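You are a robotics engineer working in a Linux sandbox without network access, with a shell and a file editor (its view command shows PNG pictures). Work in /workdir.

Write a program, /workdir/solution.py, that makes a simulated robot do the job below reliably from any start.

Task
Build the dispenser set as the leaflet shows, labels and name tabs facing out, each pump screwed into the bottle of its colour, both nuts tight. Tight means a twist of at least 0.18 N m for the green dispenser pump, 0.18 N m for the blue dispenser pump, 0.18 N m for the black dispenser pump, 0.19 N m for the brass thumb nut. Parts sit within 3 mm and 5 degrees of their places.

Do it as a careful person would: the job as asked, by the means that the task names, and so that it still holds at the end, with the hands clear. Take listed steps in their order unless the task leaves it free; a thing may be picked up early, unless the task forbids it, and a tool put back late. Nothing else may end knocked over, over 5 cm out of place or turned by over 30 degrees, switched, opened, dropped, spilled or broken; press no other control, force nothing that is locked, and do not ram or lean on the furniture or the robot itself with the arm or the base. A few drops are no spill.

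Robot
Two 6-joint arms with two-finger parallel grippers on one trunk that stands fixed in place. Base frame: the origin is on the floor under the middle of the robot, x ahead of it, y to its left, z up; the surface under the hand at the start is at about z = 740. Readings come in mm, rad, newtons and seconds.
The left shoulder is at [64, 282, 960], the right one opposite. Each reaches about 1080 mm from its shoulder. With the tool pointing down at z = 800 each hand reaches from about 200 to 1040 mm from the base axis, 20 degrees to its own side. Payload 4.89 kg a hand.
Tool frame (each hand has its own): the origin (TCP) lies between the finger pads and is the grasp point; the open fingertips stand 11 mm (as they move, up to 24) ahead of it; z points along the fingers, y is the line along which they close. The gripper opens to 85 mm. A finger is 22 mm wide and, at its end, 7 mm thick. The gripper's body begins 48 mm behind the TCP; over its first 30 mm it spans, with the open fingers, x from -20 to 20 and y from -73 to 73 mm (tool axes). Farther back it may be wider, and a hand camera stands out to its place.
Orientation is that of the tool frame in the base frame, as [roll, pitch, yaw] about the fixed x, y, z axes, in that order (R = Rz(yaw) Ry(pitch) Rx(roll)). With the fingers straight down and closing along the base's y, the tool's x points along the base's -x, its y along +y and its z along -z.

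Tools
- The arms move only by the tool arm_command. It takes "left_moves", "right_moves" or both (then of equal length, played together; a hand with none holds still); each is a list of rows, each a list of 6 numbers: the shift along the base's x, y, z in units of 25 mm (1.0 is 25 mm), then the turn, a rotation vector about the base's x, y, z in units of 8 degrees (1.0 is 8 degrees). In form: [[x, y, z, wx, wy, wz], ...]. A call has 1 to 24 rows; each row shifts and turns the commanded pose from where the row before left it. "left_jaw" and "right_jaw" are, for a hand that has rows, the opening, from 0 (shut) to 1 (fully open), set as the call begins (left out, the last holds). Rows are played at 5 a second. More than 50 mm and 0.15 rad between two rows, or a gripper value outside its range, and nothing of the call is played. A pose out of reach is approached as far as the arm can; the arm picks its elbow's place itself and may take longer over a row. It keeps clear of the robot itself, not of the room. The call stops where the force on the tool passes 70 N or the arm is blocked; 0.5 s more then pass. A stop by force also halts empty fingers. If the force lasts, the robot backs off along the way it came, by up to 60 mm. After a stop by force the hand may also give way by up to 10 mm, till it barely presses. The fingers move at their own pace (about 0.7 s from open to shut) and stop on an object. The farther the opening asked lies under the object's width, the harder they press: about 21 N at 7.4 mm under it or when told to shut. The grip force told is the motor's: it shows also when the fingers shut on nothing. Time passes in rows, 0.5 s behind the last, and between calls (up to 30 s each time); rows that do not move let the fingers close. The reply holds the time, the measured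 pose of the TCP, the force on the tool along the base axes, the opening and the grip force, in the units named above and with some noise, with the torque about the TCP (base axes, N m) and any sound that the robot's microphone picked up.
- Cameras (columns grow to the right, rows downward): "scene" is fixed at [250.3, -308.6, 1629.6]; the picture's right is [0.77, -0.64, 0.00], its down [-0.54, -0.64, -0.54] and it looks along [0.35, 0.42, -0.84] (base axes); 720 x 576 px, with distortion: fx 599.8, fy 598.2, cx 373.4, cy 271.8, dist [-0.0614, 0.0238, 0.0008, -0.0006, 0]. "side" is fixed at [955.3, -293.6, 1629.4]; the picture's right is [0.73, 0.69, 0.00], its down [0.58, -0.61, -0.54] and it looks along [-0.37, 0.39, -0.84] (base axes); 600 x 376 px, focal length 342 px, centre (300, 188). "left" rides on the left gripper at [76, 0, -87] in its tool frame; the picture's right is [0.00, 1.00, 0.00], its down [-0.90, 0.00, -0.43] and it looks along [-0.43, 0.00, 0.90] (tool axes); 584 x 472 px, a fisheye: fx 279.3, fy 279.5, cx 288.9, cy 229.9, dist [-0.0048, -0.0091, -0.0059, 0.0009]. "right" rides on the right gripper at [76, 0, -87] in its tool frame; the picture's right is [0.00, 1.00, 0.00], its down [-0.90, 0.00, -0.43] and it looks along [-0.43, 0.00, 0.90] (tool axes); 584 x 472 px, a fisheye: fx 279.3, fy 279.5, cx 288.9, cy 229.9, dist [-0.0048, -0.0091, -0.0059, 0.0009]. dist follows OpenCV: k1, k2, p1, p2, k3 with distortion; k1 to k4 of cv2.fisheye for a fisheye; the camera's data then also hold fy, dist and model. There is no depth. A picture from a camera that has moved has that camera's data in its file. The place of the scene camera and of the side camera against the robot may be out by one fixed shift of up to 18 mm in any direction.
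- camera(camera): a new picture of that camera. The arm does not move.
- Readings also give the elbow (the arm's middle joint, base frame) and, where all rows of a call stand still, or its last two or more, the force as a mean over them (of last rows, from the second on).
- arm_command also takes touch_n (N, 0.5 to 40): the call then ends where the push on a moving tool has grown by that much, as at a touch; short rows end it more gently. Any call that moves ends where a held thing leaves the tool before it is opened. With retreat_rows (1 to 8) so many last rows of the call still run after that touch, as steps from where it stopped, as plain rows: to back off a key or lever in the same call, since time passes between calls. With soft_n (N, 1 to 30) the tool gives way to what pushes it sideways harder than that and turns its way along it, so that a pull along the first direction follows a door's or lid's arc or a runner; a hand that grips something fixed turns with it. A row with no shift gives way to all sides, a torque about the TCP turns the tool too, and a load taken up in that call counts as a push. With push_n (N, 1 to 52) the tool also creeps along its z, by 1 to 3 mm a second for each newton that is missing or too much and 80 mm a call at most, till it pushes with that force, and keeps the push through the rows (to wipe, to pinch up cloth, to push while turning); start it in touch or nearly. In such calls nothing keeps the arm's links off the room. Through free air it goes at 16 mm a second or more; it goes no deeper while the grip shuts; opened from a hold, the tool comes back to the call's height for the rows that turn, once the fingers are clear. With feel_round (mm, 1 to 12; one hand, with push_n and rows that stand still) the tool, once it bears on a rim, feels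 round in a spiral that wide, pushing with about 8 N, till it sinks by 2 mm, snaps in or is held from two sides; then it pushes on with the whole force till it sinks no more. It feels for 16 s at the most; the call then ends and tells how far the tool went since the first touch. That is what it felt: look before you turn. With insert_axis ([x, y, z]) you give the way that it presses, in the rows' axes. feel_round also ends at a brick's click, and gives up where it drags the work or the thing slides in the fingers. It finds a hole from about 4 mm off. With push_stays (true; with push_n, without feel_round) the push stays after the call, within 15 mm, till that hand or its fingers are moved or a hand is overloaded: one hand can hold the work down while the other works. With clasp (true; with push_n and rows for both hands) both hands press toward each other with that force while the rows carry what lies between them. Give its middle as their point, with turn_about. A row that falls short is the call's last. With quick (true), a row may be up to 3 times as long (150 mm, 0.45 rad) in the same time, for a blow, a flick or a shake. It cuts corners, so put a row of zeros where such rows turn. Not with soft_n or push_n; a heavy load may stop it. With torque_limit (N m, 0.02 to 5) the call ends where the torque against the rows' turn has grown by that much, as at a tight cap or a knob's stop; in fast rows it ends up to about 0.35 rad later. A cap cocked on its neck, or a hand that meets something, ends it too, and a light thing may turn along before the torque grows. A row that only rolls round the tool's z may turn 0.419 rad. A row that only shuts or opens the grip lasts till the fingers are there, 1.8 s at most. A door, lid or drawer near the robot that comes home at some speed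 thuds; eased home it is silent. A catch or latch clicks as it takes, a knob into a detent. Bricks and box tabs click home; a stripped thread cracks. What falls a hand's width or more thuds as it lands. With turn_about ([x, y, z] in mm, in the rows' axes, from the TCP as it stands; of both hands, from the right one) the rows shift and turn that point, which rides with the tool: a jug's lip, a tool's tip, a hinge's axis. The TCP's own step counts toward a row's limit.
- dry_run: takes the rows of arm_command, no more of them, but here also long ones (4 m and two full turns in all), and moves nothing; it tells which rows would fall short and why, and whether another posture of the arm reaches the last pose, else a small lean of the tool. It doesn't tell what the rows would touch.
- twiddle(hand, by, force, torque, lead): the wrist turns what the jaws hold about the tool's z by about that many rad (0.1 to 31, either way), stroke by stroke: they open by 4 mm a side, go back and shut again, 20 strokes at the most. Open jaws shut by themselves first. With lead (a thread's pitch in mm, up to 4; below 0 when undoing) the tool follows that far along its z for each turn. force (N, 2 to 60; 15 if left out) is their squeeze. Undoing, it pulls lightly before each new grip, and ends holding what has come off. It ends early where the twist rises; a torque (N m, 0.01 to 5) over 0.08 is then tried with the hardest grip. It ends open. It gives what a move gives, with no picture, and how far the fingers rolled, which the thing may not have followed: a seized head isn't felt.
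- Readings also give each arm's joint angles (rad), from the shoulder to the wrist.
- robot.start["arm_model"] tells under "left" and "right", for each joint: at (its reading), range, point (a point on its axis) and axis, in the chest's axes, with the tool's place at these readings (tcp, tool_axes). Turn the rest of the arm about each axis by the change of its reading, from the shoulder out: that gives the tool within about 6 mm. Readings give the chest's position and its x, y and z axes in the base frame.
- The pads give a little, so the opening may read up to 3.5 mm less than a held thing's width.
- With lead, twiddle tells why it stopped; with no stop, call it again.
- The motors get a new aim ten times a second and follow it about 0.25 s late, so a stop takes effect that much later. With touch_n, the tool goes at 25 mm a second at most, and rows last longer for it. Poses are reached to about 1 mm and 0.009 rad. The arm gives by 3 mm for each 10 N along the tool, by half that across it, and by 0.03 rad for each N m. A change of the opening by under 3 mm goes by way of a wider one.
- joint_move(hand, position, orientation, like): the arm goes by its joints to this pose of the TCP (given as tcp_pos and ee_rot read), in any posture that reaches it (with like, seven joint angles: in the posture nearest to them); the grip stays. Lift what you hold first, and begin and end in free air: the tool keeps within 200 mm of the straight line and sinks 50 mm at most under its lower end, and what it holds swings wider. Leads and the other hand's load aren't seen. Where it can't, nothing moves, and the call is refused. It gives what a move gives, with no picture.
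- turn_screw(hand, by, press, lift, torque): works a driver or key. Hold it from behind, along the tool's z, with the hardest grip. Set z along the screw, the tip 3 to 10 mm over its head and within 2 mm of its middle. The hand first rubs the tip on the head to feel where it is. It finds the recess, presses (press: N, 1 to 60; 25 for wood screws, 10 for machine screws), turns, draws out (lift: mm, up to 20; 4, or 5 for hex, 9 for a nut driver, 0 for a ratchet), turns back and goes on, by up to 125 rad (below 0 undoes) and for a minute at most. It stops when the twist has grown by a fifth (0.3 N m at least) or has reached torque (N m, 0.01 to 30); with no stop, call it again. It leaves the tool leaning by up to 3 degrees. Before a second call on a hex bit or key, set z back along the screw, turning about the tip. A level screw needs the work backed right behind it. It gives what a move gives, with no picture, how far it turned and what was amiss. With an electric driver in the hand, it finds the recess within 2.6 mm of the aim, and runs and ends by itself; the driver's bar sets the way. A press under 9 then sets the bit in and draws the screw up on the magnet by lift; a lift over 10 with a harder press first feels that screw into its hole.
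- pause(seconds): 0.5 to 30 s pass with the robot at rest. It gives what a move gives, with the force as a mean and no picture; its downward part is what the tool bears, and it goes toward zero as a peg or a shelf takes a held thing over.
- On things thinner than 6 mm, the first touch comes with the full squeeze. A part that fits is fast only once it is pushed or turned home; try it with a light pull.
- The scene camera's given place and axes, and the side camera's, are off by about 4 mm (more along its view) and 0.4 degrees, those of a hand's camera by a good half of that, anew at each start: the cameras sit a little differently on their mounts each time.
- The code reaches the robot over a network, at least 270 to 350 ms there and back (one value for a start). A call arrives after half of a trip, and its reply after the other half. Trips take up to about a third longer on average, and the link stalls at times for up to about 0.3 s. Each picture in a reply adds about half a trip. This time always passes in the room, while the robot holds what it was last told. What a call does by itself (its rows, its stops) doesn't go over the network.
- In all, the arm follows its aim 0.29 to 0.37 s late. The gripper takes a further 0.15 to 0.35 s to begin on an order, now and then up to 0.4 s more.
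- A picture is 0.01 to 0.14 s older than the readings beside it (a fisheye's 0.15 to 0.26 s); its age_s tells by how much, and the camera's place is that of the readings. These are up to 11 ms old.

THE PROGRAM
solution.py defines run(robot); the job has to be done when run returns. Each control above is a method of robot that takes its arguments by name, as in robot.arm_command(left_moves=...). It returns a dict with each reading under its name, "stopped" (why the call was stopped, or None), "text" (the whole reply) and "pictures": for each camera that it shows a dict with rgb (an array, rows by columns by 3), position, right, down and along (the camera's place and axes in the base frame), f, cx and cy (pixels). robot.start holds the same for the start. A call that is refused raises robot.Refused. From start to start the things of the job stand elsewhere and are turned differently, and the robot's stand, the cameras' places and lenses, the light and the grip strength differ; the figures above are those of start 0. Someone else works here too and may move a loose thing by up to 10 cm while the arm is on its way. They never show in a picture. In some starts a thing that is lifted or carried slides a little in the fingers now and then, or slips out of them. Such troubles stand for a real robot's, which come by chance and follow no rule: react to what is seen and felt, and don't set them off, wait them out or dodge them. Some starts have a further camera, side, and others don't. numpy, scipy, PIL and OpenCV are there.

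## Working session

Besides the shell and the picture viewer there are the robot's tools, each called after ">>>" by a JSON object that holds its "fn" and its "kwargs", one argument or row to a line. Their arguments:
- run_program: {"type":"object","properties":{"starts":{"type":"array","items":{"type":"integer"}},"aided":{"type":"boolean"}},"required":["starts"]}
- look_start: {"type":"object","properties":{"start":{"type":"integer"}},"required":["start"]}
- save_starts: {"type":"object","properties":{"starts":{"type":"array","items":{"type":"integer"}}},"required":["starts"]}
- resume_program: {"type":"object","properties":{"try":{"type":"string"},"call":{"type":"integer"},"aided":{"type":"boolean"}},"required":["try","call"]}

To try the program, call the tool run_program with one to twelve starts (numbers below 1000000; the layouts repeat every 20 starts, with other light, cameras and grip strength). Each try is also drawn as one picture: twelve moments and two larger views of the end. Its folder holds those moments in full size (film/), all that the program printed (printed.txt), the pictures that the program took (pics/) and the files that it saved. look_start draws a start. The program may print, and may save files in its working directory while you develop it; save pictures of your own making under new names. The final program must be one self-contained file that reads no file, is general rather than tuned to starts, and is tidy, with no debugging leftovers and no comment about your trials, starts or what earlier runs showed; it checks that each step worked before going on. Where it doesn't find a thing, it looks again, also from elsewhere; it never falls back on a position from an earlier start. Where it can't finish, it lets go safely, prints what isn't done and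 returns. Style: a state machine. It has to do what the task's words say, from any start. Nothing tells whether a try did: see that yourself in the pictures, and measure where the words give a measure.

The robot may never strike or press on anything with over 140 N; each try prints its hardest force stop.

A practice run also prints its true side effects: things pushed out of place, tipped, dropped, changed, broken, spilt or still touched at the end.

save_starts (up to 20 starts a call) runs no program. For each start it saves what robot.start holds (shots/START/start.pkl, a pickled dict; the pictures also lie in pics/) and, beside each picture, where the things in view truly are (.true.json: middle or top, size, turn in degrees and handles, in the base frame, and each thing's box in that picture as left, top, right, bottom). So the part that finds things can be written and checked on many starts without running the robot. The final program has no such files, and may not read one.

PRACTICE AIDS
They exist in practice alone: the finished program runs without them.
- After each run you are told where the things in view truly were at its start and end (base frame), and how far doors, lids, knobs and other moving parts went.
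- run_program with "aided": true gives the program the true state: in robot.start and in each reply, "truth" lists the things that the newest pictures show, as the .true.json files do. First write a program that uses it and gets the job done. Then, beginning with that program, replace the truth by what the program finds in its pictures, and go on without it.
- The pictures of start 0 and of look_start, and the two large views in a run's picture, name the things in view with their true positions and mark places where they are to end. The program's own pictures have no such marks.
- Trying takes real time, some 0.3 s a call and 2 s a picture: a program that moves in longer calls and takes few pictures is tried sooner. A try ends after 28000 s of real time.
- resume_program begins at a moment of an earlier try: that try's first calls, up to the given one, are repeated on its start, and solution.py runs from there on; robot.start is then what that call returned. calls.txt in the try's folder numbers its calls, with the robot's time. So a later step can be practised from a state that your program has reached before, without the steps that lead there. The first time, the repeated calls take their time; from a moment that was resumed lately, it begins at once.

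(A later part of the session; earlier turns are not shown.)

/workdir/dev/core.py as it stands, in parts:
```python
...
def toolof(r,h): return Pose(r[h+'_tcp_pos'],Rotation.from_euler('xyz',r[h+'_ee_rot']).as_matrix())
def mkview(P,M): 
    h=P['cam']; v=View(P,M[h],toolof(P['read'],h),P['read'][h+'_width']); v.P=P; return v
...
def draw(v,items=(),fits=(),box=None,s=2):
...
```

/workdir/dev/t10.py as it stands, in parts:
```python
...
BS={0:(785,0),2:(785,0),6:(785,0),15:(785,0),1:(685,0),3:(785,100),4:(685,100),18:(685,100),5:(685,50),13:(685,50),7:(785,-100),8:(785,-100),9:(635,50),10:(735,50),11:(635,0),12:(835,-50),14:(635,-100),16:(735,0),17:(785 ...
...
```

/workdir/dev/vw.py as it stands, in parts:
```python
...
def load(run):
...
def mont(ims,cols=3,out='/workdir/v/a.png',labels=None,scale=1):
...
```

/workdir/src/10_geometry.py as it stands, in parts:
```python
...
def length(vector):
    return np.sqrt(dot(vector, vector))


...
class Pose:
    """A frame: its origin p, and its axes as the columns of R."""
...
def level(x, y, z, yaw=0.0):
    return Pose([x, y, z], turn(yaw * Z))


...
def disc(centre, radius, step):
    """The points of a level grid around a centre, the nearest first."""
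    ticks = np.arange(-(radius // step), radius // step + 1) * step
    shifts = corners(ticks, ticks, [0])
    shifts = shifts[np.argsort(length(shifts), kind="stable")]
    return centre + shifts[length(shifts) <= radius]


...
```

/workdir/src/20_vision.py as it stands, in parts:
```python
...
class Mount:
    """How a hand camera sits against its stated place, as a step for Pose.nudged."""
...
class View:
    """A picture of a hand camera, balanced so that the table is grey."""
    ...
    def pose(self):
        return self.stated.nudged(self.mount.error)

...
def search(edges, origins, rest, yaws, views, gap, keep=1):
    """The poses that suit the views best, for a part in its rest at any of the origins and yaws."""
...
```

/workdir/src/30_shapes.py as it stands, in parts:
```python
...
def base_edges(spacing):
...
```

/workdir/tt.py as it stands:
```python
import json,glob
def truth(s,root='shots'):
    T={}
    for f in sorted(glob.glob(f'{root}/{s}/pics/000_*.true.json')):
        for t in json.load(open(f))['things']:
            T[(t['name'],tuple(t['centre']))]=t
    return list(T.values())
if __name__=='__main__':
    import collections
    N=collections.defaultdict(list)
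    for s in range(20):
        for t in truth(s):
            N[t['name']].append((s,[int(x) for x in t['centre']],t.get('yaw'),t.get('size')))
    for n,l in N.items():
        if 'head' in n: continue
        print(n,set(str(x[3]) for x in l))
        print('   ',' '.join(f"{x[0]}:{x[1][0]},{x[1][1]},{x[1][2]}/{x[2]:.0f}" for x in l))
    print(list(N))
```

```bash
cd /workdir && dev/lg 012 201 | awk '/STATE PLACE right nut/{f=1} f' | head -62 | cut -c1-150 | sed 's/the torque grew.*//; s/arm //'; echo; dev/lg 012 209 | awk '/STATE PLACE left nut/{f=1} f' | head -36 | cut -c1-150| sed 's/the torque grew.*//; s/arm //'
```

```text
#303 STATE PLACE right nut 662.8 596 42
#304 l 21 [685.1,-129.1,940] [2.62] w 25.1 g 42.5 F [-0.2,-0.8,0.1] T [0,0.02,-0.01] 
#306 shot 55 left PLACE right nut
#306 BELIEF held q 0.94 0.58 n 18 right nut [685.1,-129.4,913.5] yaw -29.9 tilt 0.1 | TRUE ([684,-129,914] yaw -7.0 tilt 0,1)
#306 HOLDFIT [-0.96 -0.02 1.97 -0.02 -1.26 -0. ]
#307 l 6 [684.5,-129.3,899.6] [2.62] w 24.9 g 43.1 F [-0.9,0.3,-0.3] T [0.01,0.02,-0.02] 
#308 l 3 [684.6,-128.1,898.7] [2.62] w 24.9 g 42.9 F [1,0.4,-0.4] T [0.01,0,0] 
#309 l 5 {touch_n: 6} [685,-127.8,889.3] [2.62] w 24.9 g 42.7 F [0.4,-0.4,1.2] T [0.04,0.02,-0.02] STOP5 
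#310 l 3 {jaw: 0.36} [685.2,-128.6,888.9] [2.62] w 30.8 g 0.0 F [-0.19,0.29,0.18] T [0.01,-0.03,0.02] 
#311 l 5 [684.3,-128.1,922.6] [2.62] w 30.8 g 0.0 F [-0.8,0.4,0.1] T [-0.01,-0.01,-0.01] 
#311 STATE CHECK right nut 680.1 613 42
#313 shot 56 left CHECK right nut
#313 BELIEF set q 1.00 1.00 n 42 right nut [684.9,-128,864] yaw -30.0 tilt 0.1 | TRUE ([685,-128,864] yaw -7.0 tilt 0,0)
#313 STATE SCREW right nut 681.4 615 42
#314 l 23 {jaw: 0.44} [684.3,-127.7,924.6] [-1.049] w 37.0 g 0.1 F [0.5,0.3,0.2] T [0.02,0.04,0.02] 
#318 l 1 [684.3,-127.7,924.6] [-1.05] w 37.0 g 0.1 F [0.22,0.24,0.14] T [0,-0.01,0.01] 
#319 l 7 {touch_n: 4} [684,-127.7,891.4] [-1.05] w 37.0 g 0.1 F [1.4,-0.5,-0.2] T [-0.04,0,-0.03] 
#320 l 3 [685.2,-128.4,891.6] [-1.05] w 37.0 g 0.1 F [-0.7,-0.1,0] T [0.03,0.01,0.01] 
#321 l 3 {jaw: 0.21} [685,-128.6,891.7] [-1.05] w 26.9 g 34.0 F [-0.5,-0.34,-0.04] T [0.01,0.02,0] 
#322 l 1 [685.1,-128.6,891.7] [-1.05] w 26.9 g 33.5 F [-4.5,0,1.8] T [0.06,-0.04,0.02] 
#323 l 16 {torque_limit: 0.15} [684.4,-127.9,890.5] [-0.386] w 25.2 g 27.4 F [-3.31,2.3,4.84] T [0.03,-0.01,0.02] 
#324 l 3 {jaw: 0.44} [684.4,-127.8,890.6] [-0.386] w 37.2 g 0.0 F [-0.02,-0.12,0.13] T [0.02,0.03,-0.01] 
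#325 l 15 [684.7,-128.7,888.9] [-0.904] w 37.2 g 0.1 F [0,0.6,-0.9] T [-0.01,-0.02,0.01] 
#326 l 1 [684.6,-128.6,890.3] [-0.908] w 37.2 g 0.0 F [-0.5,0.6,-0.8] T [-0.01,0.02,0.04] 
#327 l 3 {jaw: 0.21} [685,-128.3,890.4] [-0.908] w 26.8 g 34.0 F [0.69,0.37,0.04] T [-0.03,-0.02,-0.02] 
#328 l 17 {torque_limit: 0.15} [685.3,-128.1,889.4] [-0.389] w 26.8 g 33.9 F [-0.45,0.04,2.34] T [-0.01,-0.01,-0.01] 
#329 l 3 {jaw: 0.44} [685.4,-128.1,888.6] [-0.389] w 37.6 g 0.0 F [-0.07,-0.1,0.5] T [-0.01,-0.01,0] 
#330 l 15 [685.1,-128.2,888.4] [-0.909] w 37.6 g 0.0 F [0.4,-0.5,0.5] T [-0.01,-0.01,-0.01] 
#331 l 1 [685.1,-128.2,888.5] [-0.913] w 37.6 g 0.1 F [-0.19,0.09,0.06] T [0.02,0.01,-0.01] 
#332 l 3 {jaw: 0.21} [685.2,-128.1,889.2] [-0.913] w 26.8 g 35.1 F [0.16,0.21,0.5] T [0.02,-0.04,-0.02] 
#333 l 17 {torque_limit: 0.15} [684.9,-128,888.4] [-0.387] w 26.8 g 34.7 F [-0.68,0.2,4.92] T [0.02,0.02,0.04] 
#334 l 3 {jaw: 0.44} [684.9,-128,888.4] [-0.389] w 36.6 g 0.1 F [0.14,0.02,0.37] T [0,0.03,-0.01] 
#335 l 15 [685,-128.2,886.8] [-0.907] w 36.6 g 0.0 F [0.8,0,-0.5] T [0.01,-0.01,0.01] 
#336 l 1 [685,-128.3,886.9] [-0.909] w 36.6 g 0.1 F [-0.05,0.04,-0.04] T [0.01,0.06,-0.02] 
#337 l 3 {jaw: 0.21} [685,-128.3,886.9] [-0.911] w 24.8 g 27.9 F [0.14,0.07,0.05] T [0,0.03,-0.03] 
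#338 l 17 {torque_limit: 0.15} [685.1,-128,886.1] [-0.384] w 24.8 g 27.9 F [0.1,-0.54,-0.11] T [-0.02,0,0.01] 
#339 l 3 {jaw: 0.44} [685.1,-128,886.1] [-0.384] w 37.1 g 0.2 F [0.12,-0.09,-0.26] T [0.04,0.04,0.01] 
#340 l 15 [685.4,-128.6,885.3] [-0.904] w 37.1 g 0.1 F [0,-0.2,-0.8] T [0.04,0.01,0.02] 
#341 l 1 [685.2,-128.6,885.4] [-0.908] w 37.1 g 0.0 F [0.19,-0.25,0.11] T [-0.01,0.03,-0.03] 
#342 l 3 {jaw: 0.21} [685.3,-128.5,885.5] [-0.909] w 27.1 g 33.8 F [0.07,-0.1,0.22] T [0,-0.03,-0.01] 
#343 l 17 {torque_limit: 0.15} [685.4,-128.3,884.3] [-0.386] w 26.2 g 32.9 F [1.22,2.22,0.1] T [0,0.02,-0.01] 
#344 l 3 {jaw: 0.44} [685.2,-128.8,884.4] [-0.387] w 37.1 g 0.0 F [0.28,0.69,-0.22] T [-0.03,-0.03,-0.03] 
#345 l 15 [685,-127.6,884.3] [-0.906] w 37.1 g 0.1 F [0,-0.9,0.3] T [0.01,-0.02,0.01] 
#346 l 1 [685,-127.6,884.3] [-0.909] w 37.1 g 0.1 F [-0.21,0.03,-0.02] T [0.02,0,0.02] 
#347 l 3 {jaw: 0.21} [684.6,-127.9,884.3] [-0.909] w 26.8 g 34.3 F [-0.51,-0.32,0.12] T [0.01,0.01,-0.01] 
#348 l 17 {torque_limit: 0.15} [684.7,-128,883.3] [-0.392] w 26.8 g 33.5 F [-3.35,2.23,2.15] T [0.01,0.04,0.03] 
#349 l 3 {jaw: 0.44} [684.7,-128,883.3] [-0.394] w 37.9 g 0.0 F [0.02,-0.13,0.05] T [0,0.01,0] 
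#350 l 15 [685,-128.2,882.5] [-0.915] w 37.9 g 0.1 F [0.3,0.4,-0.7] T [0.02,0.03,0.03] 
#351 l 1 [685,-128.3,882.6] [-0.918] w 37.9 g 0.2 F [-0.03,0.16,0.34] T [0,-0.02,0.01] 
#352 l 3 {jaw: 0.21} [685.1,-128.2,882.6] [-0.918] w 24.9 g 27.3 F [0.35,0.09,0.14] T [-0.03,-0.01,-0.01] 
#353 l 8 {torque_limit: 0.15} [684.5,-127.9,882.3] [-2.979] w 24.9 g 27.3 F [-3.78,2.57,0.67] T [0.04,-0.06,0] 
#354 l 23 {torque_limit: 0.1} [684.6,-127.6,882.2] [2.262] w 24.9 g 27.3 F [-3.67,2.02,2.53] T [0.01,-0.01,0] 
#355 l 23 {torque_limit: 0.1} [684.8,-127.6,882.1] [1.729] w 24.9 g 28.0 F [0.1,1.5,0.7] T [0.03,-0.02,-0.11] STOP12 
#356 l 4 [684.8,-127.6,882.1] [1.665] w 24.9 g 27.4 F [0,-0.21,0.48] T [-0.06,0,0.09] 
#357 l 23 {torque_limit: 0.1} [684.8,-127.5,882.1] [1.634] w 24.9 g 27.2 F [-0.5,1.1,1] T [0.01,-0.07,-0.19] STOP2 
#358 l 4 [684.8,-127.5,882.1] [1.583] w 24.9 g 27.4 F [-0.19,-0.09,0.41] T [0.01,0.05,0.21] 
#359 l 3 [684.9,-127.5,882.1] [1.538] w 24.9 g 27.6 F [-0.03,0.02,0.56] T [0.01,0.04,0.2] 
#360 l 3 [684.9,-127.5,882.1] [1.494] w 24.9 g 27.5 F [0.09,-0.15,0.31] T [0.01,0.1,0.21] 
#361 l 3 [684.9,-127.5,882.1] [1.454] w 25.1 g 27.2 F [-0.33,-0.04,0.02] T [-0.07,-0.1,0.27] 
#365 l 3 [684.9,-127.5,882.1] [1.412] w 25.1 g 27.9 F [-0.14,0.17,0.35] T [-0.1,-0.08,0.3] 
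#369 l 3 [684.9,-127.5,882] [1.366] w 25.1 g 28.2 F [-0.18,-0.1,0.35] T [0.09,0.08,0.37] 
#373 l 3 [684.7,-127.6,882] [1.326] w 25.1 g 28.5 F [-0.97,-0.35,1.22] T [-0.09,-0.07,0.41] 

#225 STATE PLACE left nut 454.5 412 39
#226 l 21 [636.5,181.4,941.3] [2.964] w 26.2 g 21.6 F [-0.7,-0.2,-0.7] T [0.01,0.01,0.04] 
#228 shot 51 left PLACE left nut
#228 BELIEF held q 1.00 0.68 n 20 left nut [636.7,181.2,914.5] yaw -10.2 tilt 0.2 | TRUE ([637,181,915] yaw -114.0 tilt 0,0)
#228 HOLDFIT [ 0.46 0.31 -0.36 0.04 0.28 0. ]
#229 l 6 [634.9,179.4,898.9] [2.972] w 26.2 g 22.2 F [-0.6,0.1,0.2] T [-0.01,0,0] 
#230 l 3 [635,178.6,898.7] [2.972] w 26.2 g 22.0 F [0.1,-1,-0.4] T [0,-0.03,0.03] 
#231 l 5 {touch_n: 6} [635.6,178.4,895.7] [2.972] w 25.4 g 21.8 F [0.3,-0.4,-0.7] T [-0.03,0.02,-0.01] STOP4 
#232 l 3 {FEEL} [634.6,178.4,888.2] [2.974] w 25.1 g 22.5 F [-0.92,0.07,6.61] T [0.01,0.01,0.01] STOP3 it sank and bears again,or is held from two
#233 l 3 {jaw: 0.37} [635.6,178.7,888.1] [2.974] w 31.3 g 0.0 F [-0.68,-0.13,-0.02] T [-0.01,-0.02,-0.06] 
#234 l 5 [634.4,178.3,921.7] [2.974] w 31.3 g 0.0 F [0.8,1.1,-0.4] T [0,0,0] 
#234 STATE CHECK left nut 477.4 433 39
#236 shot 52 left CHECK left nut
#236 BELIEF set q 1.00 1.00 n 42 left nut [634.9,178.5,863.1] yaw -10.0 tilt 0.0 | TRUE ([635,178,864] yaw -122.0 tilt 0,0)
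#236 STATE SCREW left nut 478.7 435 39
#237 l 23 {jaw: 0.44} [635.6,178,921.8] [-0.702] w 37.0 g 0.1 F [-0.7,0.2,-0.4] T [-0.03,0,0] 
#241 l 1 [635.5,178,922] [-0.703] w 37.0 g 0.1 F [0.48,0.2,0.09] T [-0.01,0.01,-0.01] 
#242 l 7 {touch_n: 4} [635.6,177.5,890.5] [-0.703] w 37.0 g 0.0 F [-0.4,-0.3,0.9] T [0,0,0] 
#243 l 3 [635.3,178.5,890.5] [-0.703] w 37.0 g 0.1 F [-0.1,0.2,0.3] T [0,0.01,-0.02] 
#244 l 3 {jaw: 0.21} [635,178.3,890.6] [-0.703] w 27.1 g 21.2 F [-0.07,0.12,0.09] T [-0.1,0.05,-0.04] 
#245 l 1 [635,178.4,890.6] [-0.703] w 26.4 g 21.3 F [0.4,-3.6,2.5] T [-0.1,0.04,-0.03] 
#246 l 16 {torque_limit: 0.15} [634.3,178.3,888.9] [-0.009] w 25.0 g 12.7 F [-2.29,-2.97,4.89] T [-0.1,0.07,0.02] 
#247 l 3 {jaw: 0.44} [634.3,178.3,888.9] [-0.009] w 37.5 g 0.0 F [0.05,-0.12,0.26] T [-0.01,0.01,0.01] 
#248 l 15 [634.9,178.7,887.2] [-0.529] w 37.5 g 0.1 F [0.5,-0.2,0.4] T [0.01,0.04,0.01] 
#249 l 1 [634.3,178.2,887.4] [-0.527] w 37.5 g 0.1 F [0.5,-0.3,0] T [0.03,0.03,0] 
#250 l 3 {jaw: 0.21} [634.5,178.6,887.6] [-0.529] w 26.6 g 15.8 F [0.08,0.13,0.21] T [0.03,-0.02,0.02] 
#251 l 17 {torque_limit: 0.15} [635.8,178.1,886.3] [-0.014] w 24.8 g 12.4 F [2.88,0.36,-0.08] T [-0.03,-0.01,0.03] 
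#252 l 3 {jaw: 0.44} [635.1,177.8,886.4] [-0.005] w 37.2 g 0.0 F [0.77,0.2,-0.22] T [0.03,0,0] 
#253 l 15 [634.6,178.8,885.9] [-0.531] w 37.2 g 0.1 F [0.4,0.2,0.1] T [0.01,0.01,-0.01] 
#254 l 1 [634.7,178.9,885.9] [-0.533] w 37.2 g 0.1 F [0.13,-0.12,-0.01] T [-0.01,0,-0.01] 
#255 l 3 {jaw: 0.21} [634.6,178.5,886] [-0.534] w 27.1 g 19.0 F [-1.6,-1.22,0.23] T [0.01,0.02,-0.03] 
#256 l 17 {torque_limit: 0.15} [635.8,178.1,885] [-0.011] w 24.8 g 12.5 F [4.24,-2.83,1.63] T [-0.04,-0.02,0.03] 
#257 l 3 {jaw: 0.44} [635.9,178.1,885] [-0.014] w 37.0 g 0.1 F [-0.06,-0.2,-0.15] T [0.01,0.03,0] 
#258 l 15 [634.3,179.2,885.2] [-0.532] w 37.0 g 0.0 F [-0.2,-1.3,0] T [-0.01,0.01,-0.02] 
#259 l 1 [634.4,179.2,885.4] [-0.536] w 37.0 g 0.0 F [0.07,-0.16,-0.2] T [0.04,-0.03,-0.01] 
#260 l 3 {jaw: 0.21} [634.1,178.7,885.4] [-0.538] w 26.5 g 19.1 F [-0.47,-0.54,0.36] T [0,-0.03,-0.05] 
```

```bash
cd /workdir && for s in 201:352:470 209:260:400 212:380:520; do IFS=: read a b c <<< $s; dev/lg 012 $a | awk -v b=$b -v c=$c '{n=substr($1,2)+0} n>=b && n<=c' | grep -E "arm|STATE" | sed -E 's/.*STATE/STATE/; s/^#([0-9]+) arm . ([0-9]+) .*\[(-?[0-9.]+)\] w ([0-9.]+) g ([0-9.]+) .*T \[.*,(-?[0-9.]+)\].*/\2:\3:w\4:g\5:\6/' | tr '\n' ' ' | cut -c1-2400; echo; echo; done
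```

```text
3:-0.918:w24.9:g27.3:-0.01 8:-2.979:w24.9:g27.3:0 23:2.262:w24.9:g27.3:0 23:1.729:w24.9:g28.0:-0.11 4:1.665:w24.9:g27.4:0.09 23:1.634:w24.9:g27.2:-0.19 4:1.583:w24.9:g27.4:0.21 3:1.538:w24.9:g27.6:0.2 3:1.494:w24.9:g27.5:0.21 3:1.454:w25.1:g27.2:0.27 3:1.412:w25.1:g27.9:0.3 3:1.366:w25.1:g28.2:0.37 3:1.326:w25.1:g28.5:0.41 3:1.279:w25.6:g26.0:0.28 3:1.231:w25.8:g26.5:0.23 3:1.194:w25.8:g28.7:0.27 3:1.145:w26.1:g29.1:0.22 3:1.107:w26.1:g30.0:0.23 3:1.058:w26.8:g30.1:0.22 3:1.014:w26.8:g30.8:0.09 3:0.967:w26.8:g30.6:0.11 3:0.927:w26.8:g31.0:0.14 3:0.878:w26.8:g30.1:0.06 3:0.834:w26.8:g30.1:0.04 3:0.789:w26.7:g29.4:0.02 3:0.749:w26.7:g28.4:0.01 3:0.7:w26.1:g27.4:-0.06 3:0.654:w25.7:g26.2:-0.05 3:0.614:w25.2:g25.1:-0.1 3:0.576:w25.2:g23.9:0.12 3:0.537:w24.7:g24.1:0.23 3:0.494:w25.2:g24.5:0.32 3:0.452:w25.7:g25.8:0.33 3:0.403:w26.1:g26.7:0.27 3:0.365:w26.1:g27.3:0.3 3:0.318:w26.4:g28.2:0.28 3:0.272:w26.4:g29.5:0.24 3:0.234:w27.0:g29.5:0.21 3:0.183:w27.0:g30.3:0.21 3:0.143:w27.0:g30.8:0.21 3:0.098:w27.0:g31.0:0.14 3:0.055:w27.0:g31.1:0.14 3:0.003:w27.0:g30.1:0.13 3:-0.038:w27.0:g29.9:0.04 3:-0.082:w26.5:g29.3:-0.01 3:-0.124:w26.5:g28.6:0 3:-0.171:w25.8:g28.0:-0.05 3:-0.22:w25.6:g25.9:-0.1 3:-0.257:w25.2:g24.7:0 3:-0.298:w24.8:g23.8:0.08 3:-0.335:w25.3:g24.3:0.25 3:-0.346:w37.1:g0.1:0 13:-1.362:w37.1:g0.1:0 1:-1.365:w37.1:g0.0:0.02 3:-1.363:w26.8:g33.7:0.01 23:-1.37:w26.8:g34.2:-0.11 4:-1.424:w26.8:g34.8:0.24 3:-1.471:w26.8:g35.0:0.19 3:-1.513:w26.8:g35.4:0.17 3:-1.562:w26.8:g34.6:0.12 3:-1.606:w26.8:g34.4:0.1 3:-1.65:w26.8:g33.2:0.06 3:-1.7:w26.6:g32.3:-0.05 3:-1.74:w25.9:g31.0:-0.08 3:-1.784:w25.6:g30.8:-0.03 3:-1.835:w25.4:g24.3:-0.1 3:-1.868:w25.4:g23.3:0.15 3:-1.904:w25.4:g23.2:0.26 3:-1.946:w25.4:g24.4:0.26 3:-1.997:w25.8:g25.3:0.27 3:-2.037:w26.0:g26.7:0.26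 3:-2.079:w26.4:g27.4:0.25 3:-2.128:w26.4:g28.7:0.25 3:-2.166:w26.6:g28.9:0.19 


3:-0.538:w26.5:g19.1:-0.05 17:-0.01:w24.8:g13.4:0.04 3:-0.012:w37.3:g0.0:0.03 15:-0.533:w37.3:g0.1:-0.03 1:-0.531:w37.3:g0.0:-0.03 3:-0.534:w26.7:g19.6:-0.03 17:-0.007:w24.9:g12.7:0.09 3:-0.007:w37.3:g0.1:-0.01 15:-0.522:w37.3:g0.0:-0.03 1:-0.527:w37.3:g0.1:-0.01 3:-0.529:w26.2:g19.5:-0.01 17:-0.01:w24.8:g13.1:0 3:-0.012:w37.3:g0.1:0.01 15:-0.529:w37.3:g0.0:0 1:-0.532:w37.3:g0.1:0.05 3:-0.532:w26.5:g19.3:0 8:-2.62:w24.9:g12.5:0.05 23:2.611:w24.9:g12.5:0.06 23:1.693:w24.9:g12.7:-0.01 4:1.631:w24.9:g12.6:0.04 23:0.602:w24.9:g12.4:-0.06 4:0.538:w24.9:g12.8:0.1 3:0.499:w25.2:g12.2:0.2 3:0.456:w25.2:g13.0:0.17 3:0.414:w25.2:g13.1:0.21 3:0.371:w25.5:g13.6:0.18 3:0.326:w25.9:g14.5:0.1 3:0.283:w25.9:g14.7:0.17 3:0.239:w26.5:g14.6:0.15 3:0.195:w26.5:g15.7:0.08 3:0.15:w26.6:g15.6:0.09 3:0.105:w26.6:g21.4:0.13 3:0.061:w26.6:g22.2:0.13 3:0.017:w26.6:g21.7:0.11 3:0.017:w37.2:g0.0:0 13:-1.019:w37.2:g0.1:-0.01 1:-1.025:w37.2:g0.0:0.02 3:-1.025:w26.0:g16.5:0 23:-1.176:w24.5:g12.6:-0.12 4:-1.237:w25.2:g13.7:0.15 3:-1.283:w25.6:g13.5:0.08 3:-1.323:w25.9:g13.6:0.13 3:-1.365:w25.9:g14.7:0.14 3:-1.412:w26.3:g15.3:0.09 3:-1.456:w26.3:g15.1:0.12 3:-1.498:w26.5:g21.1:0.13 3:-1.539:w26.5:g21.4:0.25 3:-1.583:w26.5:g21.6:0.1 3:-1.63:w26.5:g21.2:0.05 3:-1.676:w26.5:g21.8:0.09 3:-1.716:w26.5:g21.4:0.08 3:-1.763:w26.5:g21.4:0.04 3:-1.806:w26.7:g21.5:0.05 3:-1.853:w26.7:g20.3:0.01 3:-1.894:w26.0:g20.3:-0.02 3:-1.942:w25.5:g19.4:-0.05 3:-1.988:w25.3:g12.8:-0.03 3:-2.025:w24.7:g12.2:0.06 3:-2.068:w25.4:g12.1:0.19 3:-2.11:w25.9:g13.7:0.12 3:-2.15:w25.9:g14.0:0.18 3:-2.197:w26.2:g14.3:0.15 3:-2.239:w26.4:g14.4:0.13 3:-2.281:w26.4:g15.3:0.16 3:-2.325:w26.7:g15.8:0.18 3:-2.372:w26.7:g21.0:0.14 3:-2.414:w26.7:g21.1:0.17 3:-2.461:w26.7:g21.3:0.07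 3:-2.501:w26.7:g22.4:0.09 3:-2.544:w26.7:g22.1:0.07 3:-2.588:w26.7:g21.7:0.02 3:-2.635:w26.7:g21.0:0.03 3:-2.677:w26.7:g21.3:0.04 3:-2.726:w25.9:g19.9:-0.01 3:-2.765:w25.9:g19.0:-0.03 3:-2.817:w25.3:g12.8:-0.05 3:-2.856:w25.3:g13.2:0.06 3:-2.895:w25.3:g13.1:0.22 3:-2.936:w25.3:g12.8:0.11 3:-2.976:w25.5:g13.7:0.16 3:-3.021:w26.2:g14.5:0.09 3:-3.07:w26.6:g14.8:0.2 3:-3.112:w26.6:g15.5:0.19 3:3.131:w26.6:g15.5:0.15 3:3.08:w26.6:g21.6:0.08 3:3.037:w26.6:g22.0:0.11 3:2.993:w26.6:g21.7:0.1 3:2.948:w26.6:g22.0:0.11 3:2.908:w26.6:g21.3:0.14 3:2.862:w26.6:g21.8:0.04 3:2.815:w26.4:g21.1:0.01 3:2.778:w26.4:g20.6:0 3:2.728:w25.9:g20.4:0.01 3:2.684:w25.6:g19.5:-0.02 


1:-0.22:w37.3:g0.0:-0.01 3:-0.22:w26.7:g28.0:-0.01 7:-2.271:w24.8:g24.2:-0.02 23:3.094:w24.8:g23.7:-0.04 4:3.028:w24.8:g24.8:0.03 23:2.763:w24.8:g23.9:-0.04 4:2.693:w24.8:g24.1:0.03 23:2.398:w24.8:g23.7:-0.04 4:2.33:w24.8:g24.3:-0.04 23:1.681:w24.8:g24.2:-0.02 4:1.613:w24.8:g24.2:0.05 23:1.229:w24.8:g24.0:-0.12 4:1.173:w24.8:g24.4:0.2 3:1.131:w24.8:g24.7:0.18 3:1.089:w25.6:g24.9:0.31 3:1.051:w25.6:g24.6:0.31 3:1.003:w25.6:g24.9:0.3 3:0.958:w25.7:g25.1:0.34 3:0.916:w25.5:g25.3:0.21 3:0.871:w26.0:g26.0:0.24 3:0.825:w26.0:g26.9:0.23 3:0.782:w26.6:g26.9:0.25 3:0.737:w26.6:g27.7:0.3 3:0.697:w26.6:g28.3:0.21 3:0.649:w26.9:g29.0:0.23 3:0.604:w26.9:g28.7:0.15 3:0.563:w26.9:g28.9:0.07 3:0.517:w26.9:g29.0:0.07 3:0.473:w26.9:g28.8:0.03 3:0.429:w26.9:g28.6:0.02 3:0.386:w26.3:g28.0:0.02 3:0.34:w26.3:g27.6:0.05 3:0.34:w36.9:g0.1:-0.03 13:-0.693:w36.9:g0.1:0.03 1:-0.697:w36.9:g0.1:0.03 3:-0.691:w25.3:g28.1:0.1 3:-0.728:w25.3:g27.9:0.32 3:-0.768:w25.9:g28.3:0.27 3:-0.817:w25.9:g28.9:0.26 3:-0.857:w25.8:g28.8:0.27 3:-0.9:w25.8:g28.8:0.26 3:-0.948:w26.5:g29.1:0.2 3:-0.995:w26.5:g29.4:0.23 3:-1.035:w26.6:g29.0:0.19 3:-1.08:w26.6:g29.2:0.22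 3:-1.121:w26.6:g29.1:0.15 3:-1.168:w26.6:g29.4:0.13 3:-1.218:w26.6:g28.9:0.13 3:-1.26:w26.6:g29.4:0.05 3:-1.305:w26.6:g28.5:0.05 3:-1.351:w26.5:g28.9:-0.02 3:-1.395:w26.5:g29.0:-0.06 3:-1.44:w26.2:g28.7:-0.03 3:-1.485:w25.5:g28.8:-0.11 3:-1.52:w25.2:g27.4:-0.01 3:-1.56:w24.8:g27.8:0.26 3:-1.597:w25.2:g27.3:0.32 3:-1.646:w25.5:g28.5:0.33 3:-1.686:w25.5:g28.3:0.28 3:-1.735:w25.9:g28.7:0.26 3:-1.773:w26.4:g28.6:0.3 3:-1.82:w26.4:g28.9:0.25 3:-1.861:w26.6:g28.7:0.25 3:-1.911:w26.6:g29.1:0.19 3:-1.955:w26.6:g29.0:0.21 3:-1.998:w26.6:g28.8:0.18 3:-2.044:w26.6:g28.7:0.08 3:-2.087:w26.6:g29.4:0.12 3:-2.131:w26.6:g28.7:0.07 3:-2.175:w26.6:g28.9:0.05 3:-2.22:w26.6:g29.0:-0.04 3:-2.267:w25.7:g29.2:-0.04 3:-2.313:w25.7:g28.1:-0.1 3:-2.355:w25.5:g28.3:-0.11 3:-2.394:w25.1:g27.1:0.06 3:-2.433:w25.1:g27.6:0.24 3:-2.472:w25.1:g27.7:0.29 3:-2.519:w25.6:g29.3:0.31 
```

```bash
cd /workdir && cat > dev/tq <<'E'
#!/bin/bash
# run start 'STATE pattern'
/workdir/dev/lg $1 $2 | awk -v p="STATE $3" '/STATE/{f=($0~p)} f' | grep -E "arm|STATE|pause" | sed -E 's/.*STATE/STATE/; s/^#([0-9]+) arm . ([0-9]+) .*\[(-?[0-9.]+)\] w ([0-9.]+) g ([0-9]+)[.0-9]* .*T \[.*,(-?[0-9.]+)\].*/\2:\3:w\4:g\5:\6/; s/^#[0-9]+ pause /p/' | tr '\n' ' ' | cut -c1-${4:-1500}; echo
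E
chmod +x dev/tq; for s in 200 201 212; do dev/tq 012 $s "SCREW blue pump"; done; dev/tq 012 200 "SCREW left nut" 3000 | cut -c800-; grep -n "grip(" /tmp/src_old/*job*.py
```

```text
STATE SCREW blue pump 1233.0 1156 55 2:-1.641:w39.2:g0:-0.02 1:-1.641:w39.2:g0:-0.01 13:-1.641:w39.2:g0:0.05 3:-1.641:w27.9:g28:0 1:-1.64:w27.9:g28:-0.02 12:0.541:w27.9:g27:0.03 3:0.541:w39.3:g0:0.01 7:0.541:w39.3:g0:-0.01 8:-2.603:w39.3:g0:-0.03 13:-2.606:w39.3:g0:0.03 3:-2.604:w28.2:g27:0.01 10:0.541:w28.2:g27:0.03 3:0.541:w39.4:g0:-0.05 7:0.541:w39.4:g0:0.03 8:-2.597:w39.4:g0:-0.01 13:-2.599:w39.4:g0:0.02 3:-2.599:w39.4:g0:0.02 3:-2.599:w27.8:g27:0.02 5:2.794:w27.8:g34:0.03 23:1.749:w27.8:g34:0.02 23:1.419:w27.8:g33:0 4:1.355:w27.8:g34:0.18 3:1.314:w27.8:g34:0.12 3:1.27:w27.8:g34:0.22 3:1.228:w27.8:g34:0.24 3:1.18:w27.8:g34:0.24 3:1.143:w27.8:g34:0.34 8:1.585:w27.8:g34:-0.04 3:1.585:w39.4:g0:0.03 7:1.585:w39.4:g0:0 

STATE SCREW blue pump 1933.6 2131 46 2:-1.641:w39.0:g0:0.02 1:-1.641:w39.0:g0:0 13:-1.641:w39.0:g0:-0.02 3:-1.641:w28.2:g34:-0.01 1:-1.641:w28.2:g34:0.01 12:0.591:w28.2:g34:-0.04 3:0.593:w39.1:g0:0.03 7:0.593:w39.1:g0:-0.03 8:-2.55:w39.1:g0:0.01 13:-2.553:w39.1:g0:0 3:-2.553:w39.1:g0:-0.01 3:-2.553:w28.3:g33:0 10:0.587:w28.3:g34:0.04 3:0.587:w39.0:g0:0.02 7:0.587:w39.0:g0:0 8:-2.551:w39.0:g0:0 13:-2.555:w39.0:g0:0.01 3:-2.555:w28.0:g34:-0.05 5:2.794:w28.0:g34:0.02 23:1.749:w28.0:g34:0.03 23:1.429:w28.0:g34:-0.03 4:1.365:w28.0:g33:0.13 3:1.323:w28.0:g34:0.2 3:1.279:w28.0:g33:0.2 3:1.236:w28.0:g34:0.24 3:1.194:w28.0:g34:0.27 3:1.152:w28.0:g34:0.29 8:1.592:w28.0:g34:0 3:1.592:w39.4:g0:0.03 7:1.592:w39.4:g0:-0.02 

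STATE SCREW blue pump 2389.9 2686 45 3:-1.634:w39.2:g0:-0.03 1:-1.634:w39.2:g0:0.01 13:-1.634:w39.2:g0:-0.02 3:-1.634:w28.0:g23:0.01 1:-1.634:w28.0:g23:-0.02 13:0.471:w28.0:g23:0.03 3:0.471:w39.5:g0:0.01 7:0.471:w39.5:g0:0 8:-2.677:w39.5:g0:0.02 13:-2.681:w39.5:g0:-0.01 3:-2.681:w39.5:g0:-0.02 3:-2.681:w28.0:g22:0.08 10:0.466:w28.0:g22:0.04 3:0.468:w39.5:g0:-0.02 7:0.468:w39.5:g0:-0.01 8:-2.672:w39.5:g0:0 13:-2.675:w39.5:g0:0.01 3:-2.675:w39.5:g0:0.01 3:-2.675:w39.5:g0:0.02 3:-2.675:w39.5:g0:0.02 3:-2.675:w39.5:g0:-0.01 3:-2.675:w39.5:g0:0.04 3:-2.675:w39.5:g0:0 3:-2.675:w27.8:g23:-0.01 4:2.794:w27.8:g22:0 23:1.751:w27.8:g22:0.04 23:1.413:w27.8:g23:0 4:1.354:w27.8:g23:0.13 3:1.313:w27.8:g23:0.21 3:1.265:w27.8:g23:0.22 3:1.227:w27.8:g22:0.29 3:1.181:w27.8:g22:0.3 3:1.142:w27.8:g28:0.29 3:1.096:w27.8:g27:0.33 3:1.052:w27.8:g29:0.34 8:1.494:w27.8:g28:0.02 3:1.494:w39.4:g0:0.01 7:1.494:w39.4:g0:-0.02 

:-0.06 15:-0.565:w37.6:g0:-0.02 1:-0.569:w37.6:g0:0.02 3:-0.558:w26.4:g34:-0.01 8:-2.62:w26.4:g33:0.04 23:-2.814:w26.4:g34:-0.06 4:-2.878:w26.4:g33:0.02 23:2.95:w26.4:g33:-0.07 4:2.884:w26.4:g33:-0.01 23:2.649:w26.4:g33:-0.06 4:2.583:w26.4:g33:0.06 23:2.505:w26.4:g34:-0.05 4:2.435:w26.4:g33:0.07 23:2.351:w26.4:g33:-0.11 4:2.293:w26.4:g33:0.21 3:2.25:w26.4:g34:0.25 3:2.208:w26.4:g33:0.25 3:2.164:w26.4:g33:0.35 3:2.122:w26.4:g34:0.3 3:2.077:w26.5:g33:0.33 3:2.035:w26.5:g34:0.29 3:1.988:w26.5:g34:0.24 3:1.944:w26.5:g34:0.26 3:1.904:w26.5:g34:0.2 3:1.854:w26.5:g35:0.26 3:1.81:w26.5:g34:0.18 3:1.768:w26.5:g34:0.18 3:1.725:w26.6:g34:0.12 3:1.679:w26.6:g33:0.04 3:1.634:w25.8:g32:0.02 3:1.587:w25.7:g31:-0.05 3:1.547:w25.3:g29:-0.09 3:1.503:w24.7:g29:0.09 3:1.464:w24.7:g29:0.34 3:1.429:w25.0:g30:0.53 3:1.422:w37.1:g0:-0.02 5:1.414:w37.1:g0:0.02 

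82:        arm.grip(arm.opening + LETTING_GO)
152:        if not -3.6 < arm.grip(0) - grasp.width < 2 or arm.opening < 1:
209:            if not -3.6 < arm.grip(grasp.width - 9) - grasp.width < 2:
220:            arm.grip(grasp.opening)
```

```bash
cd /workdir && python3 - <<'E'
import re,glob,numpy as np
for f in sorted(glob.glob('runs/01[0-2]*/log.txt')):
    T=[];G=[]
    for l in open(f):
        m=re.search(r' g ([\d.]+) F .*T \[.*?, .*?, (-?[\d.]+)\]',l)
        if m:
            g,t=map(float,m.groups()); G.append(g)
            if g<1: T.append(t)
    print(f[5:17],f'{np.mean(T):.3f} {np.std(T):.3f} g {np.percentile(G,97):.0f};',end=' ')
E
echo; dev/lg 012 219 | awk '{n=substr($1,2)+0} n>=71 && n<=110' | cut -c1-170 | sed 's/arm //'
```

```text
010_start1/l 0.001 0.020 g 41; 010_start12/ -0.007 0.008 g 0; 011_start102 -0.002 0.019 g 38; 011_start103 0.000 0.022 g 19; 011_start104 0.002 0.022 g 28; 011_start105 0.001 0.022 g 22; 011_start107 0.015 0.021 g 32; 011_start108 -0.017 0.009 g 33; 011_start109 0.000 0.019 g 26; 011_start110 -0.002 0.020 g 21; 011_start112 -0.000 0.012 g 21; 011_start114 -0.001 0.021 g 37; 011_start117 0.002 0.021 g 23; 011_start118 0.001 0.021 g 38; 012_start200 0.000 0.021 g 35; 012_start201 -0.000 0.019 g 43; 012_start207 -0.000 0.019 g 32; 012_start209 0.002 0.022 g 22; 012_start212 -0.002 0.021 g 29; 012_start219 -0.001 0.020 g 45; 
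#72 shot 22 left FIND black bottle
#72 BELIEF measure q 0.73 0.79 n 131 black bottle [816.5,235.1,739.7] yaw 96.7 tilt 0.0 | TRUE ([816,235,740] yaw 96.0 tilt 0,0)
#72 STATE CHOOSE 156.7 179 30
#72 STATE PICK black bottle 156.7 179 31
#73 l 3 {jaw: 0.56} [816.4,233.2,912] [-1.452] w 48.5 g 0.1 F [0,0.9,0.5] T [-0.01,-0.05,0.03] 
#75 shot 23 left PICK black bottle
#75 BELIEF over q 0.78 0.78 n 32 black bottle [816.5,235.1,739.7] yaw 96.7 tilt 0.0 | TRUE ([816,235,740] yaw 96.0 tilt 0,0)
#76 l 1 [817.1,231.8,900.8] [-1.452] w 48.5 g 0.1 F [-0.6,-0.6,-0.2] T [0.01,0,-0.02] 
#77 l 13 {touch_n: 4} [816.4,231.6,838.3] [-1.452] w 48.5 g 0.1 F [1,-0.1,0.3] T [0.05,0.01,0] 
#78 l 3 [816.3,231.8,838.6] [-1.452] w 48.5 g 0.0 F [0,-0.6,0.3] T [0,0.01,-0.07] 
#79 l 3 {jaw: 0.0} [815.9,232.1,838.8] [-1.452] w 37.6 g 44.7 F [0.18,0.17,1.27] T [0.04,-0.01,-0.01] 
#80 l 2 [816.3,231,860.3] [-1.452] w 37.6 g 44.0 F [0.1,0.8,0.1] T [0,-0.03,0.02] 
#80 STATE PLACE black bottle 170.1 190 31
#81 l 24 [762.8,-39.4,993.8] [2.744] w 37.6 g 43.6 F [-0.2,0.5,-0.2] T [0.02,0.01,0.03] 
#82 l 16 [733.6,-201,904.5] [1.564] w 37.6 g 44.8 F [0.9,-20.7,13.6] T [-0.41,-0.05,-0.05] 
#82 SETBACK the left was short of its aim
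#82 STATE RECOVER black bottle 180.8 201 31
#83 l 3 {jaw: 0.0} [733.2,-200.8,904] [1.558] w 37.6 g 44.1 F [0.71,-20.01,13.04] T [-0.4,-0.07,-0.03] 
#84 l 1 [733.5,-199,904.7] [1.56] w 37.6 g 45.1 F [1.6,-16.3,6.4] T [-0.42,-0.04,-0.03] 
#84 STATE PLACE black bottle 183.4 204 31
#85 l 2 [735.7,-187.4,889.3] [1.571] w 37.6 g 45.1 F [2.7,-13.4,8] T [-0.14,-0.07,-0.03] 
#87 shot 24 left PLACE black bottle
#87 BELIEF held q 0.07 0.07 n 29 black bottle [734.8,-188.9,789.4] yaw -89.9 tilt 1.0 | TRUE ([735,-232,834] yaw -96.0 tilt 0,77)
#87 HOLDFIT [ 1.06 0. -2. -0.01 -2.41 -0. ]
#88 l 2 [735.2,-189.6,874.6] [1.567] w 37.6 g 44.8 F [0.9,-15.6,7.8] T [-0.09,-0.02,-0.05] 
#89 l 3 [735.3,-190.1,873.3] [1.569] w 37.6 g 45.0 F [-0.5,-12.8,5.8] T [-0.1,-0.02,-0.04] 
#90 l 3 [735.3,-190.3,872] [1.569] w 37.6 g 44.8 F [0.3,-11.4,6] T [-0.05,-0.02,-0.06] 
#91 l 3 [735.1,-190.4,871.5] [1.567] w 37.6 g 44.9 F [0.9,-13.8,3.8] T [-0.14,-0.03,-0.04] 
#92 l 3 [735,-190.4,871.4] [1.569] w 37.6 g 44.6 F [0.2,-10.6,3.6] T [-0.07,-0.04,-0.04] 
#93 l 3 [735.3,-190.4,871.4] [1.569] w 37.6 g 45.4 F [-0.9,-11.2,2.1] T [-0.13,0.02,0.03] 
#94 l 3 [735.9,-190.3,871.3] [1.571] w 37.6 g 44.6 F [-1.1,-7.1,2.5] T [-0.03,0,-0.01] 
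#95 l 12 {touch_n: 6} [735.9,-191.5,866.2] [1.569] w 37.6 g 45.4 F [-0.2,0.3,-0.7] T [-0.05,-0.01,0.01] STOP5 
#96 l 3 {FEEL} [734.8,-197.3,817.5] [1.553] w 37.6 g 44.7 F [0.09,-3.74,4.06] T [-0.01,0.04,0.01] STOP3 it sank and bears again,or is held from two sides
#97 l 3 {jaw: 0.51} [734.9,-197.2,817.9] [1.553] w 43.1 g 0.1 F [-0.08,-0.1,-0.08] T [0.02,0,0.05] 
#98 l 7 [735.1,-197.4,892.5] [1.553] w 43.1 g 0.0 F [0.2,0.2,0.3] T [-0.01,0.01,0.03] 
#98 STATE CHECK black bottle 214.1 238 31
#99 l 1 [735.8,-197.1,913] [1.553] w 43.1 g 0.2 F [-0.6,-0.2,-0.2] T [0.02,0,0] 
#100 l 11 {jaw: 1.0} [692.8,-168.5,912.3] [2.616] w 85.3 g 0.0 F [0.2,0.3,-0.7] T [-0.01,0.01,-0.01] 
#102 shot 25 left CHECK black bottle
#103 l 8 {jaw: 1.0} [686,-192.7,913.1] [-3.14] w 85.3 g 0.0 F [0.7,0,-0.7] T [-0.01,-0.01,0.02] 
#105 shot 26 left CHECK black bottle
#106 l 7 {jaw: 1.0} [692.4,-218.5,913.3] [-2.62] w 85.3 g 0.1 F [-1.1,0.2,-0.4] T [0.04,0.02,0.02] 
#108 shot 27 left CHECK black bottle
#108 BELIEF set q 0.09 0.12 n 124 black bottle None | TRUE ([709,-249,739] yaw -7.0 tilt 0,89)
#108 SETBACK the black bottle does not sit in its place
#108 STATE RECOVER black bottle 227.9 249 32
#109 l 3 {jaw: 1.0} [692.4,-218.5,913.4] [-2.621] w 85.3 g 0.0 F [0.06,0.08,0.05] T [0.01,-0.01,0.02] 
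#110 l 2 [691.5,-219.1,935.3] [-2.621] w 85.3 g 0.1 F [1.5,0,0.5] T [-0.03,0.01,-0.03] 
#110 STATE CHOOSE 231.1 251 32
#110 STATE FIND black bottle 231.1 251 32
```

View /workdir/runs/012_start219/film.png

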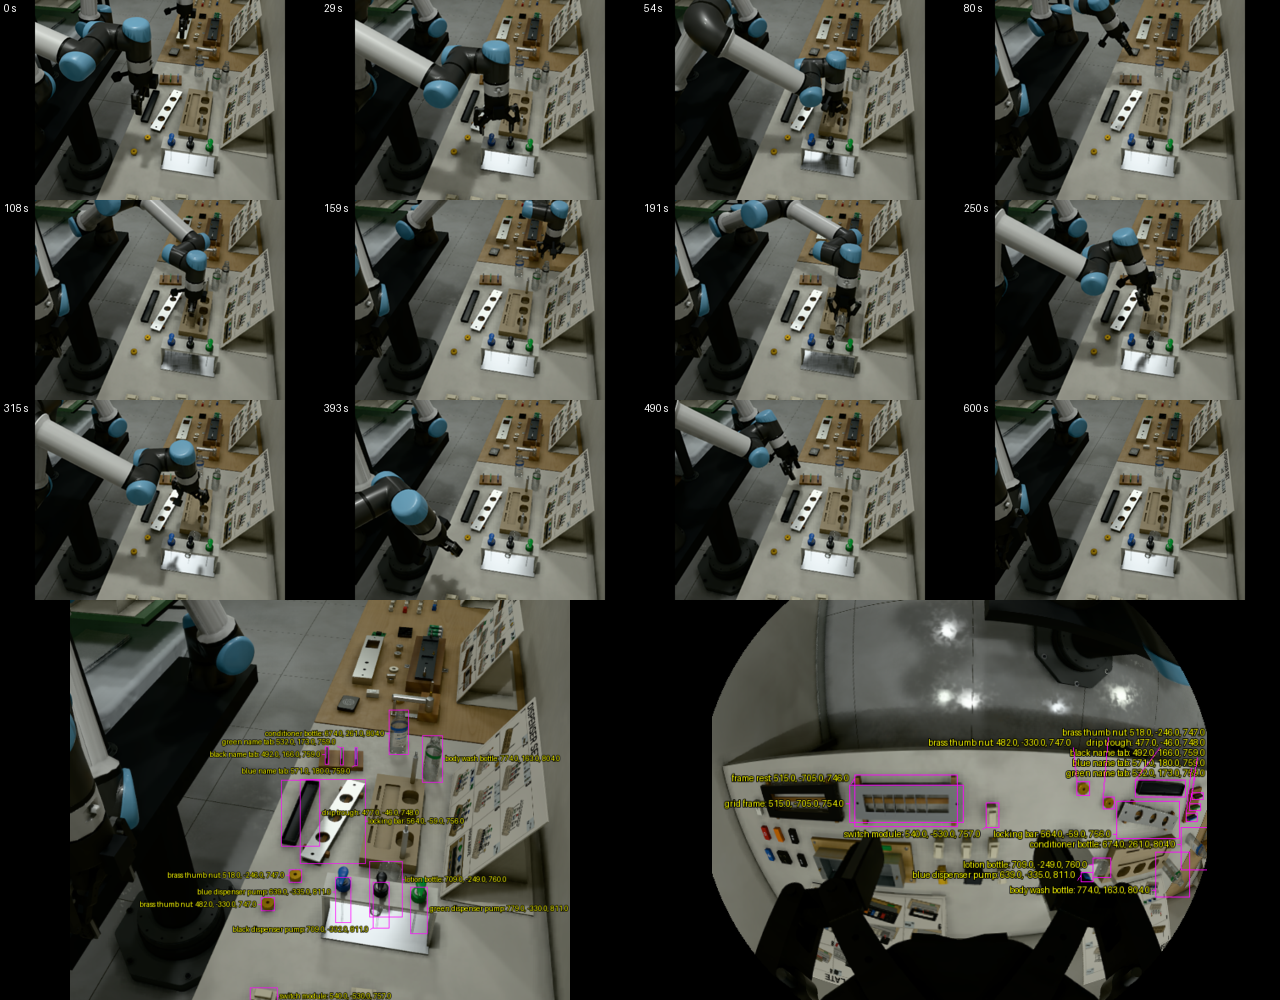

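```bash
cd /workdir && grep -h BASE runs/012*/log.txt | cut -c1-260; cat > dev/f5.py <<'E'
from core import *
from t10 import BS
for n in range(20):
    st=pickle.load(open(f'shots/{n}/start.pkl','rb'))
    V=[View(st['pictures'][h],Mount(),toolof(st,h),85) for h in('left','right')]; t=time.time()
    out=[]
    for guess in search(base_edges(16), disc([720, 0, 740], 260, 6), Pose(), range(-8, 9, 4), V, 3.6,4):
        fit = Fit(base_edges(8), guess, V, [10, 10, 0, 0, 0, 5]); out.append(f'{length(fit.pose.p[:2]-BS[n]):.0f}:{fit.quality:.2f}/{fit.best_quality:.2f}')
    print(n,*out,round(time.time()-t,1))
S=load('012_start219'); V=[mkview(P,dict(left=Mount(),right=Mount())) for P in S[:2]]
for guess in search(base_edges(16), disc([720, 0, 740], 260, 6), Pose(), range(-8, 9, 4), V, 3.6,4)+[level(735,-50,740)]:
    fit = Fit(base_edges(8), guess, V, [10, 10, 0, 0, 0, 5]); print(fit.pose,fit.quality,fit.best_quality)
mont([draw(v,[(base_edges(8),level(735,-50,740))],s=1) for v in V],2)
E
export OMP_NUM_THREADS=1 OPENBLAS_NUM_THREADS=1; python3 dev/f5.py
```

```text
#63 BASE [784.5, 0.6, 739.6] yaw -0.0 tilt 0.0 [array([ 1.94, -0.58, -2.11, -0.25,  0.14,  0.17]), array([ 0.25, -1.02, -3.14, -0.15, -0.32,  0.07])] [array([-0.01,  0.25,  0.  ]), array([-0.63,  0.5 ,  0.  ])]
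#63 BASE [685.1, -0.4, 739.7] yaw -0.0 tilt 0.0 [array([ 2.45, -2.4 , -1.02, -0.08, -0.18,  0.15]), array([-1.34,  0.01,  3.57, -0.17, -0.07, -0.03])] [array([-0.03, -0.01,  0.  ]), array([ 0.1 , -0.92,  0.  ])]
#62 BASE [784.9, -100.5, 739.6] yaw -0.0 tilt 0.0 [array([ 1.66,  0.54,  0.85, -0.24, -0.16,  0.2 ]), array([-0.45,  1.51,  2.13, -0.26,  0.3 ,  0.01])] [array([-0.06, -0.01,  0.  ]), array([-0.04, -0.93,  0.  ])]
#63 BASE [634.9, 50.6, 739.2] yaw -0.0 tilt 0.0 [array([ 0.74, -1.97,  0.17, -0.28,  0.04, -0.01]), array([-1.74, -0.34, -0.84, -0.05, -0.06, -0.05])] [array([0.1 , 0.06, 0.  ]), array([-0.19,  0.65,  0.  ])]
#63 BASE [834.9, -49.6, 739.2] yaw 0.0 tilt 0.0 [array([ 2.67, -0.09,  0.48,  0.17,  0.06,  0.07]), array([-1.55,  1.56, -2.63,  0.11, -0.01, -0.11])] [array([0.12, 0.16, 0.  ]), array([-0.05,  0.71,  0.  ])]
#62 BASE [735.4, -121.6, 739.7] yaw 0.1 tilt 0.0 [array([ 3.5 ,  3.41,  1.16,  0.12, -0.25, -0.02]), array([-0.54, -2.53, -3.94,  0.01, -0.13, -0.09])] [array([ 0.08, -0.03,  0.  ]), array([0.93, 0.4 , 0.  ])]
0 2:0.64/0.63 69:0.42/0.42 75:0.43/0.43 145:0.30/0.30 2.5
1 5:0.94/0.94 73:0.63/0.63 71:0.65/0.65 145:0.38/0.38 2.3
2 1:0.97/0.97 71:0.60/0.59 72:0.63/0.60 145:0.34/0.32 2.2
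3 4:0.76/0.77 66:0.43/0.43 77:0.45/0.45 148:0.33/0.32 2.3
4 3:0.79/0.79 69:0.59/0.59 74:0.52/0.52 145:0.35/0.35 2.1
5 4:0.98/0.98 72:0.68/0.68 72:0.63/0.63 144:0.40/0.40 2.5
6 2:0.61/0.57 72:0.39/0.35 72:0.36/0.35 144:0.23/0.22 2.2
7 3:0.91/0.91 72:0.55/0.55 73:0.51/0.51 145:0.33/0.33 2.2
8 6:0.59/0.57 135:0.28/0.25 71:0.45/0.44 146:0.26/0.26 2.2
9 1:0.94/0.94 72:0.61/0.61 72:0.63/0.63 142:0.39/0.39 2.0
10 4:0.86/0.84 76:0.54/0.53 69:0.55/0.54 141:0.35/0.35 2.2
11 3:0.80/0.80 75:0.56/0.56 69:0.54/0.54 141:0.37/0.37 2.5
12 5:0.99/0.88 67:0.58/0.53 77:0.64/0.60 149:0.44/0.44 2.4
13 1:0.92/0.92 72:0.60/0.60 72:0.59/0.59 144:0.35/0.35 2.6
14 3:0.77/0.77 69:0.52/0.52 75:0.53/0.53 141:0.34/0.34 2.0
15 4:0.83/0.76 75:0.49/0.49 146:0.38/0.38 20:0.31/0.31 2.2
16 3:0.95/0.95 69:0.58/0.57 75:0.58/0.57 146:0.35/0.35 2.3
17 2:0.74/0.75 74:0.46/0.46 70:0.43/0.43 146:0.30/0.30 1.9
18 4:0.74/0.73 72:0.48/0.48 72:0.48/0.47 145:0.31/0.31 1.9
19 2:0.94/0.93 71:0.59/0.59 73:0.55/0.54 143:0.39/0.39 1.9
[732.4, -121.6, 740.0] yaw -0.2 tilt 0.0 0.4124103042754783 0.37333088885028526
[732.7, -49.6, 740.0] yaw -0.2 tilt 0.0 0.6458711061120685 0.6207308460501844
[733.0, 22.0, 740.0] yaw -0.4 tilt 0.0 0.3754575605204643 0.3800127882887225
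[715.2, -48.4, 740.0] yaw 0.0 tilt 0.0 0.24879480709953228 0.24582018734593852
[732.7, -49.6, 740.0] yaw -0.2 tilt 0.0 0.6458379518593564 0.6206951920720692
```

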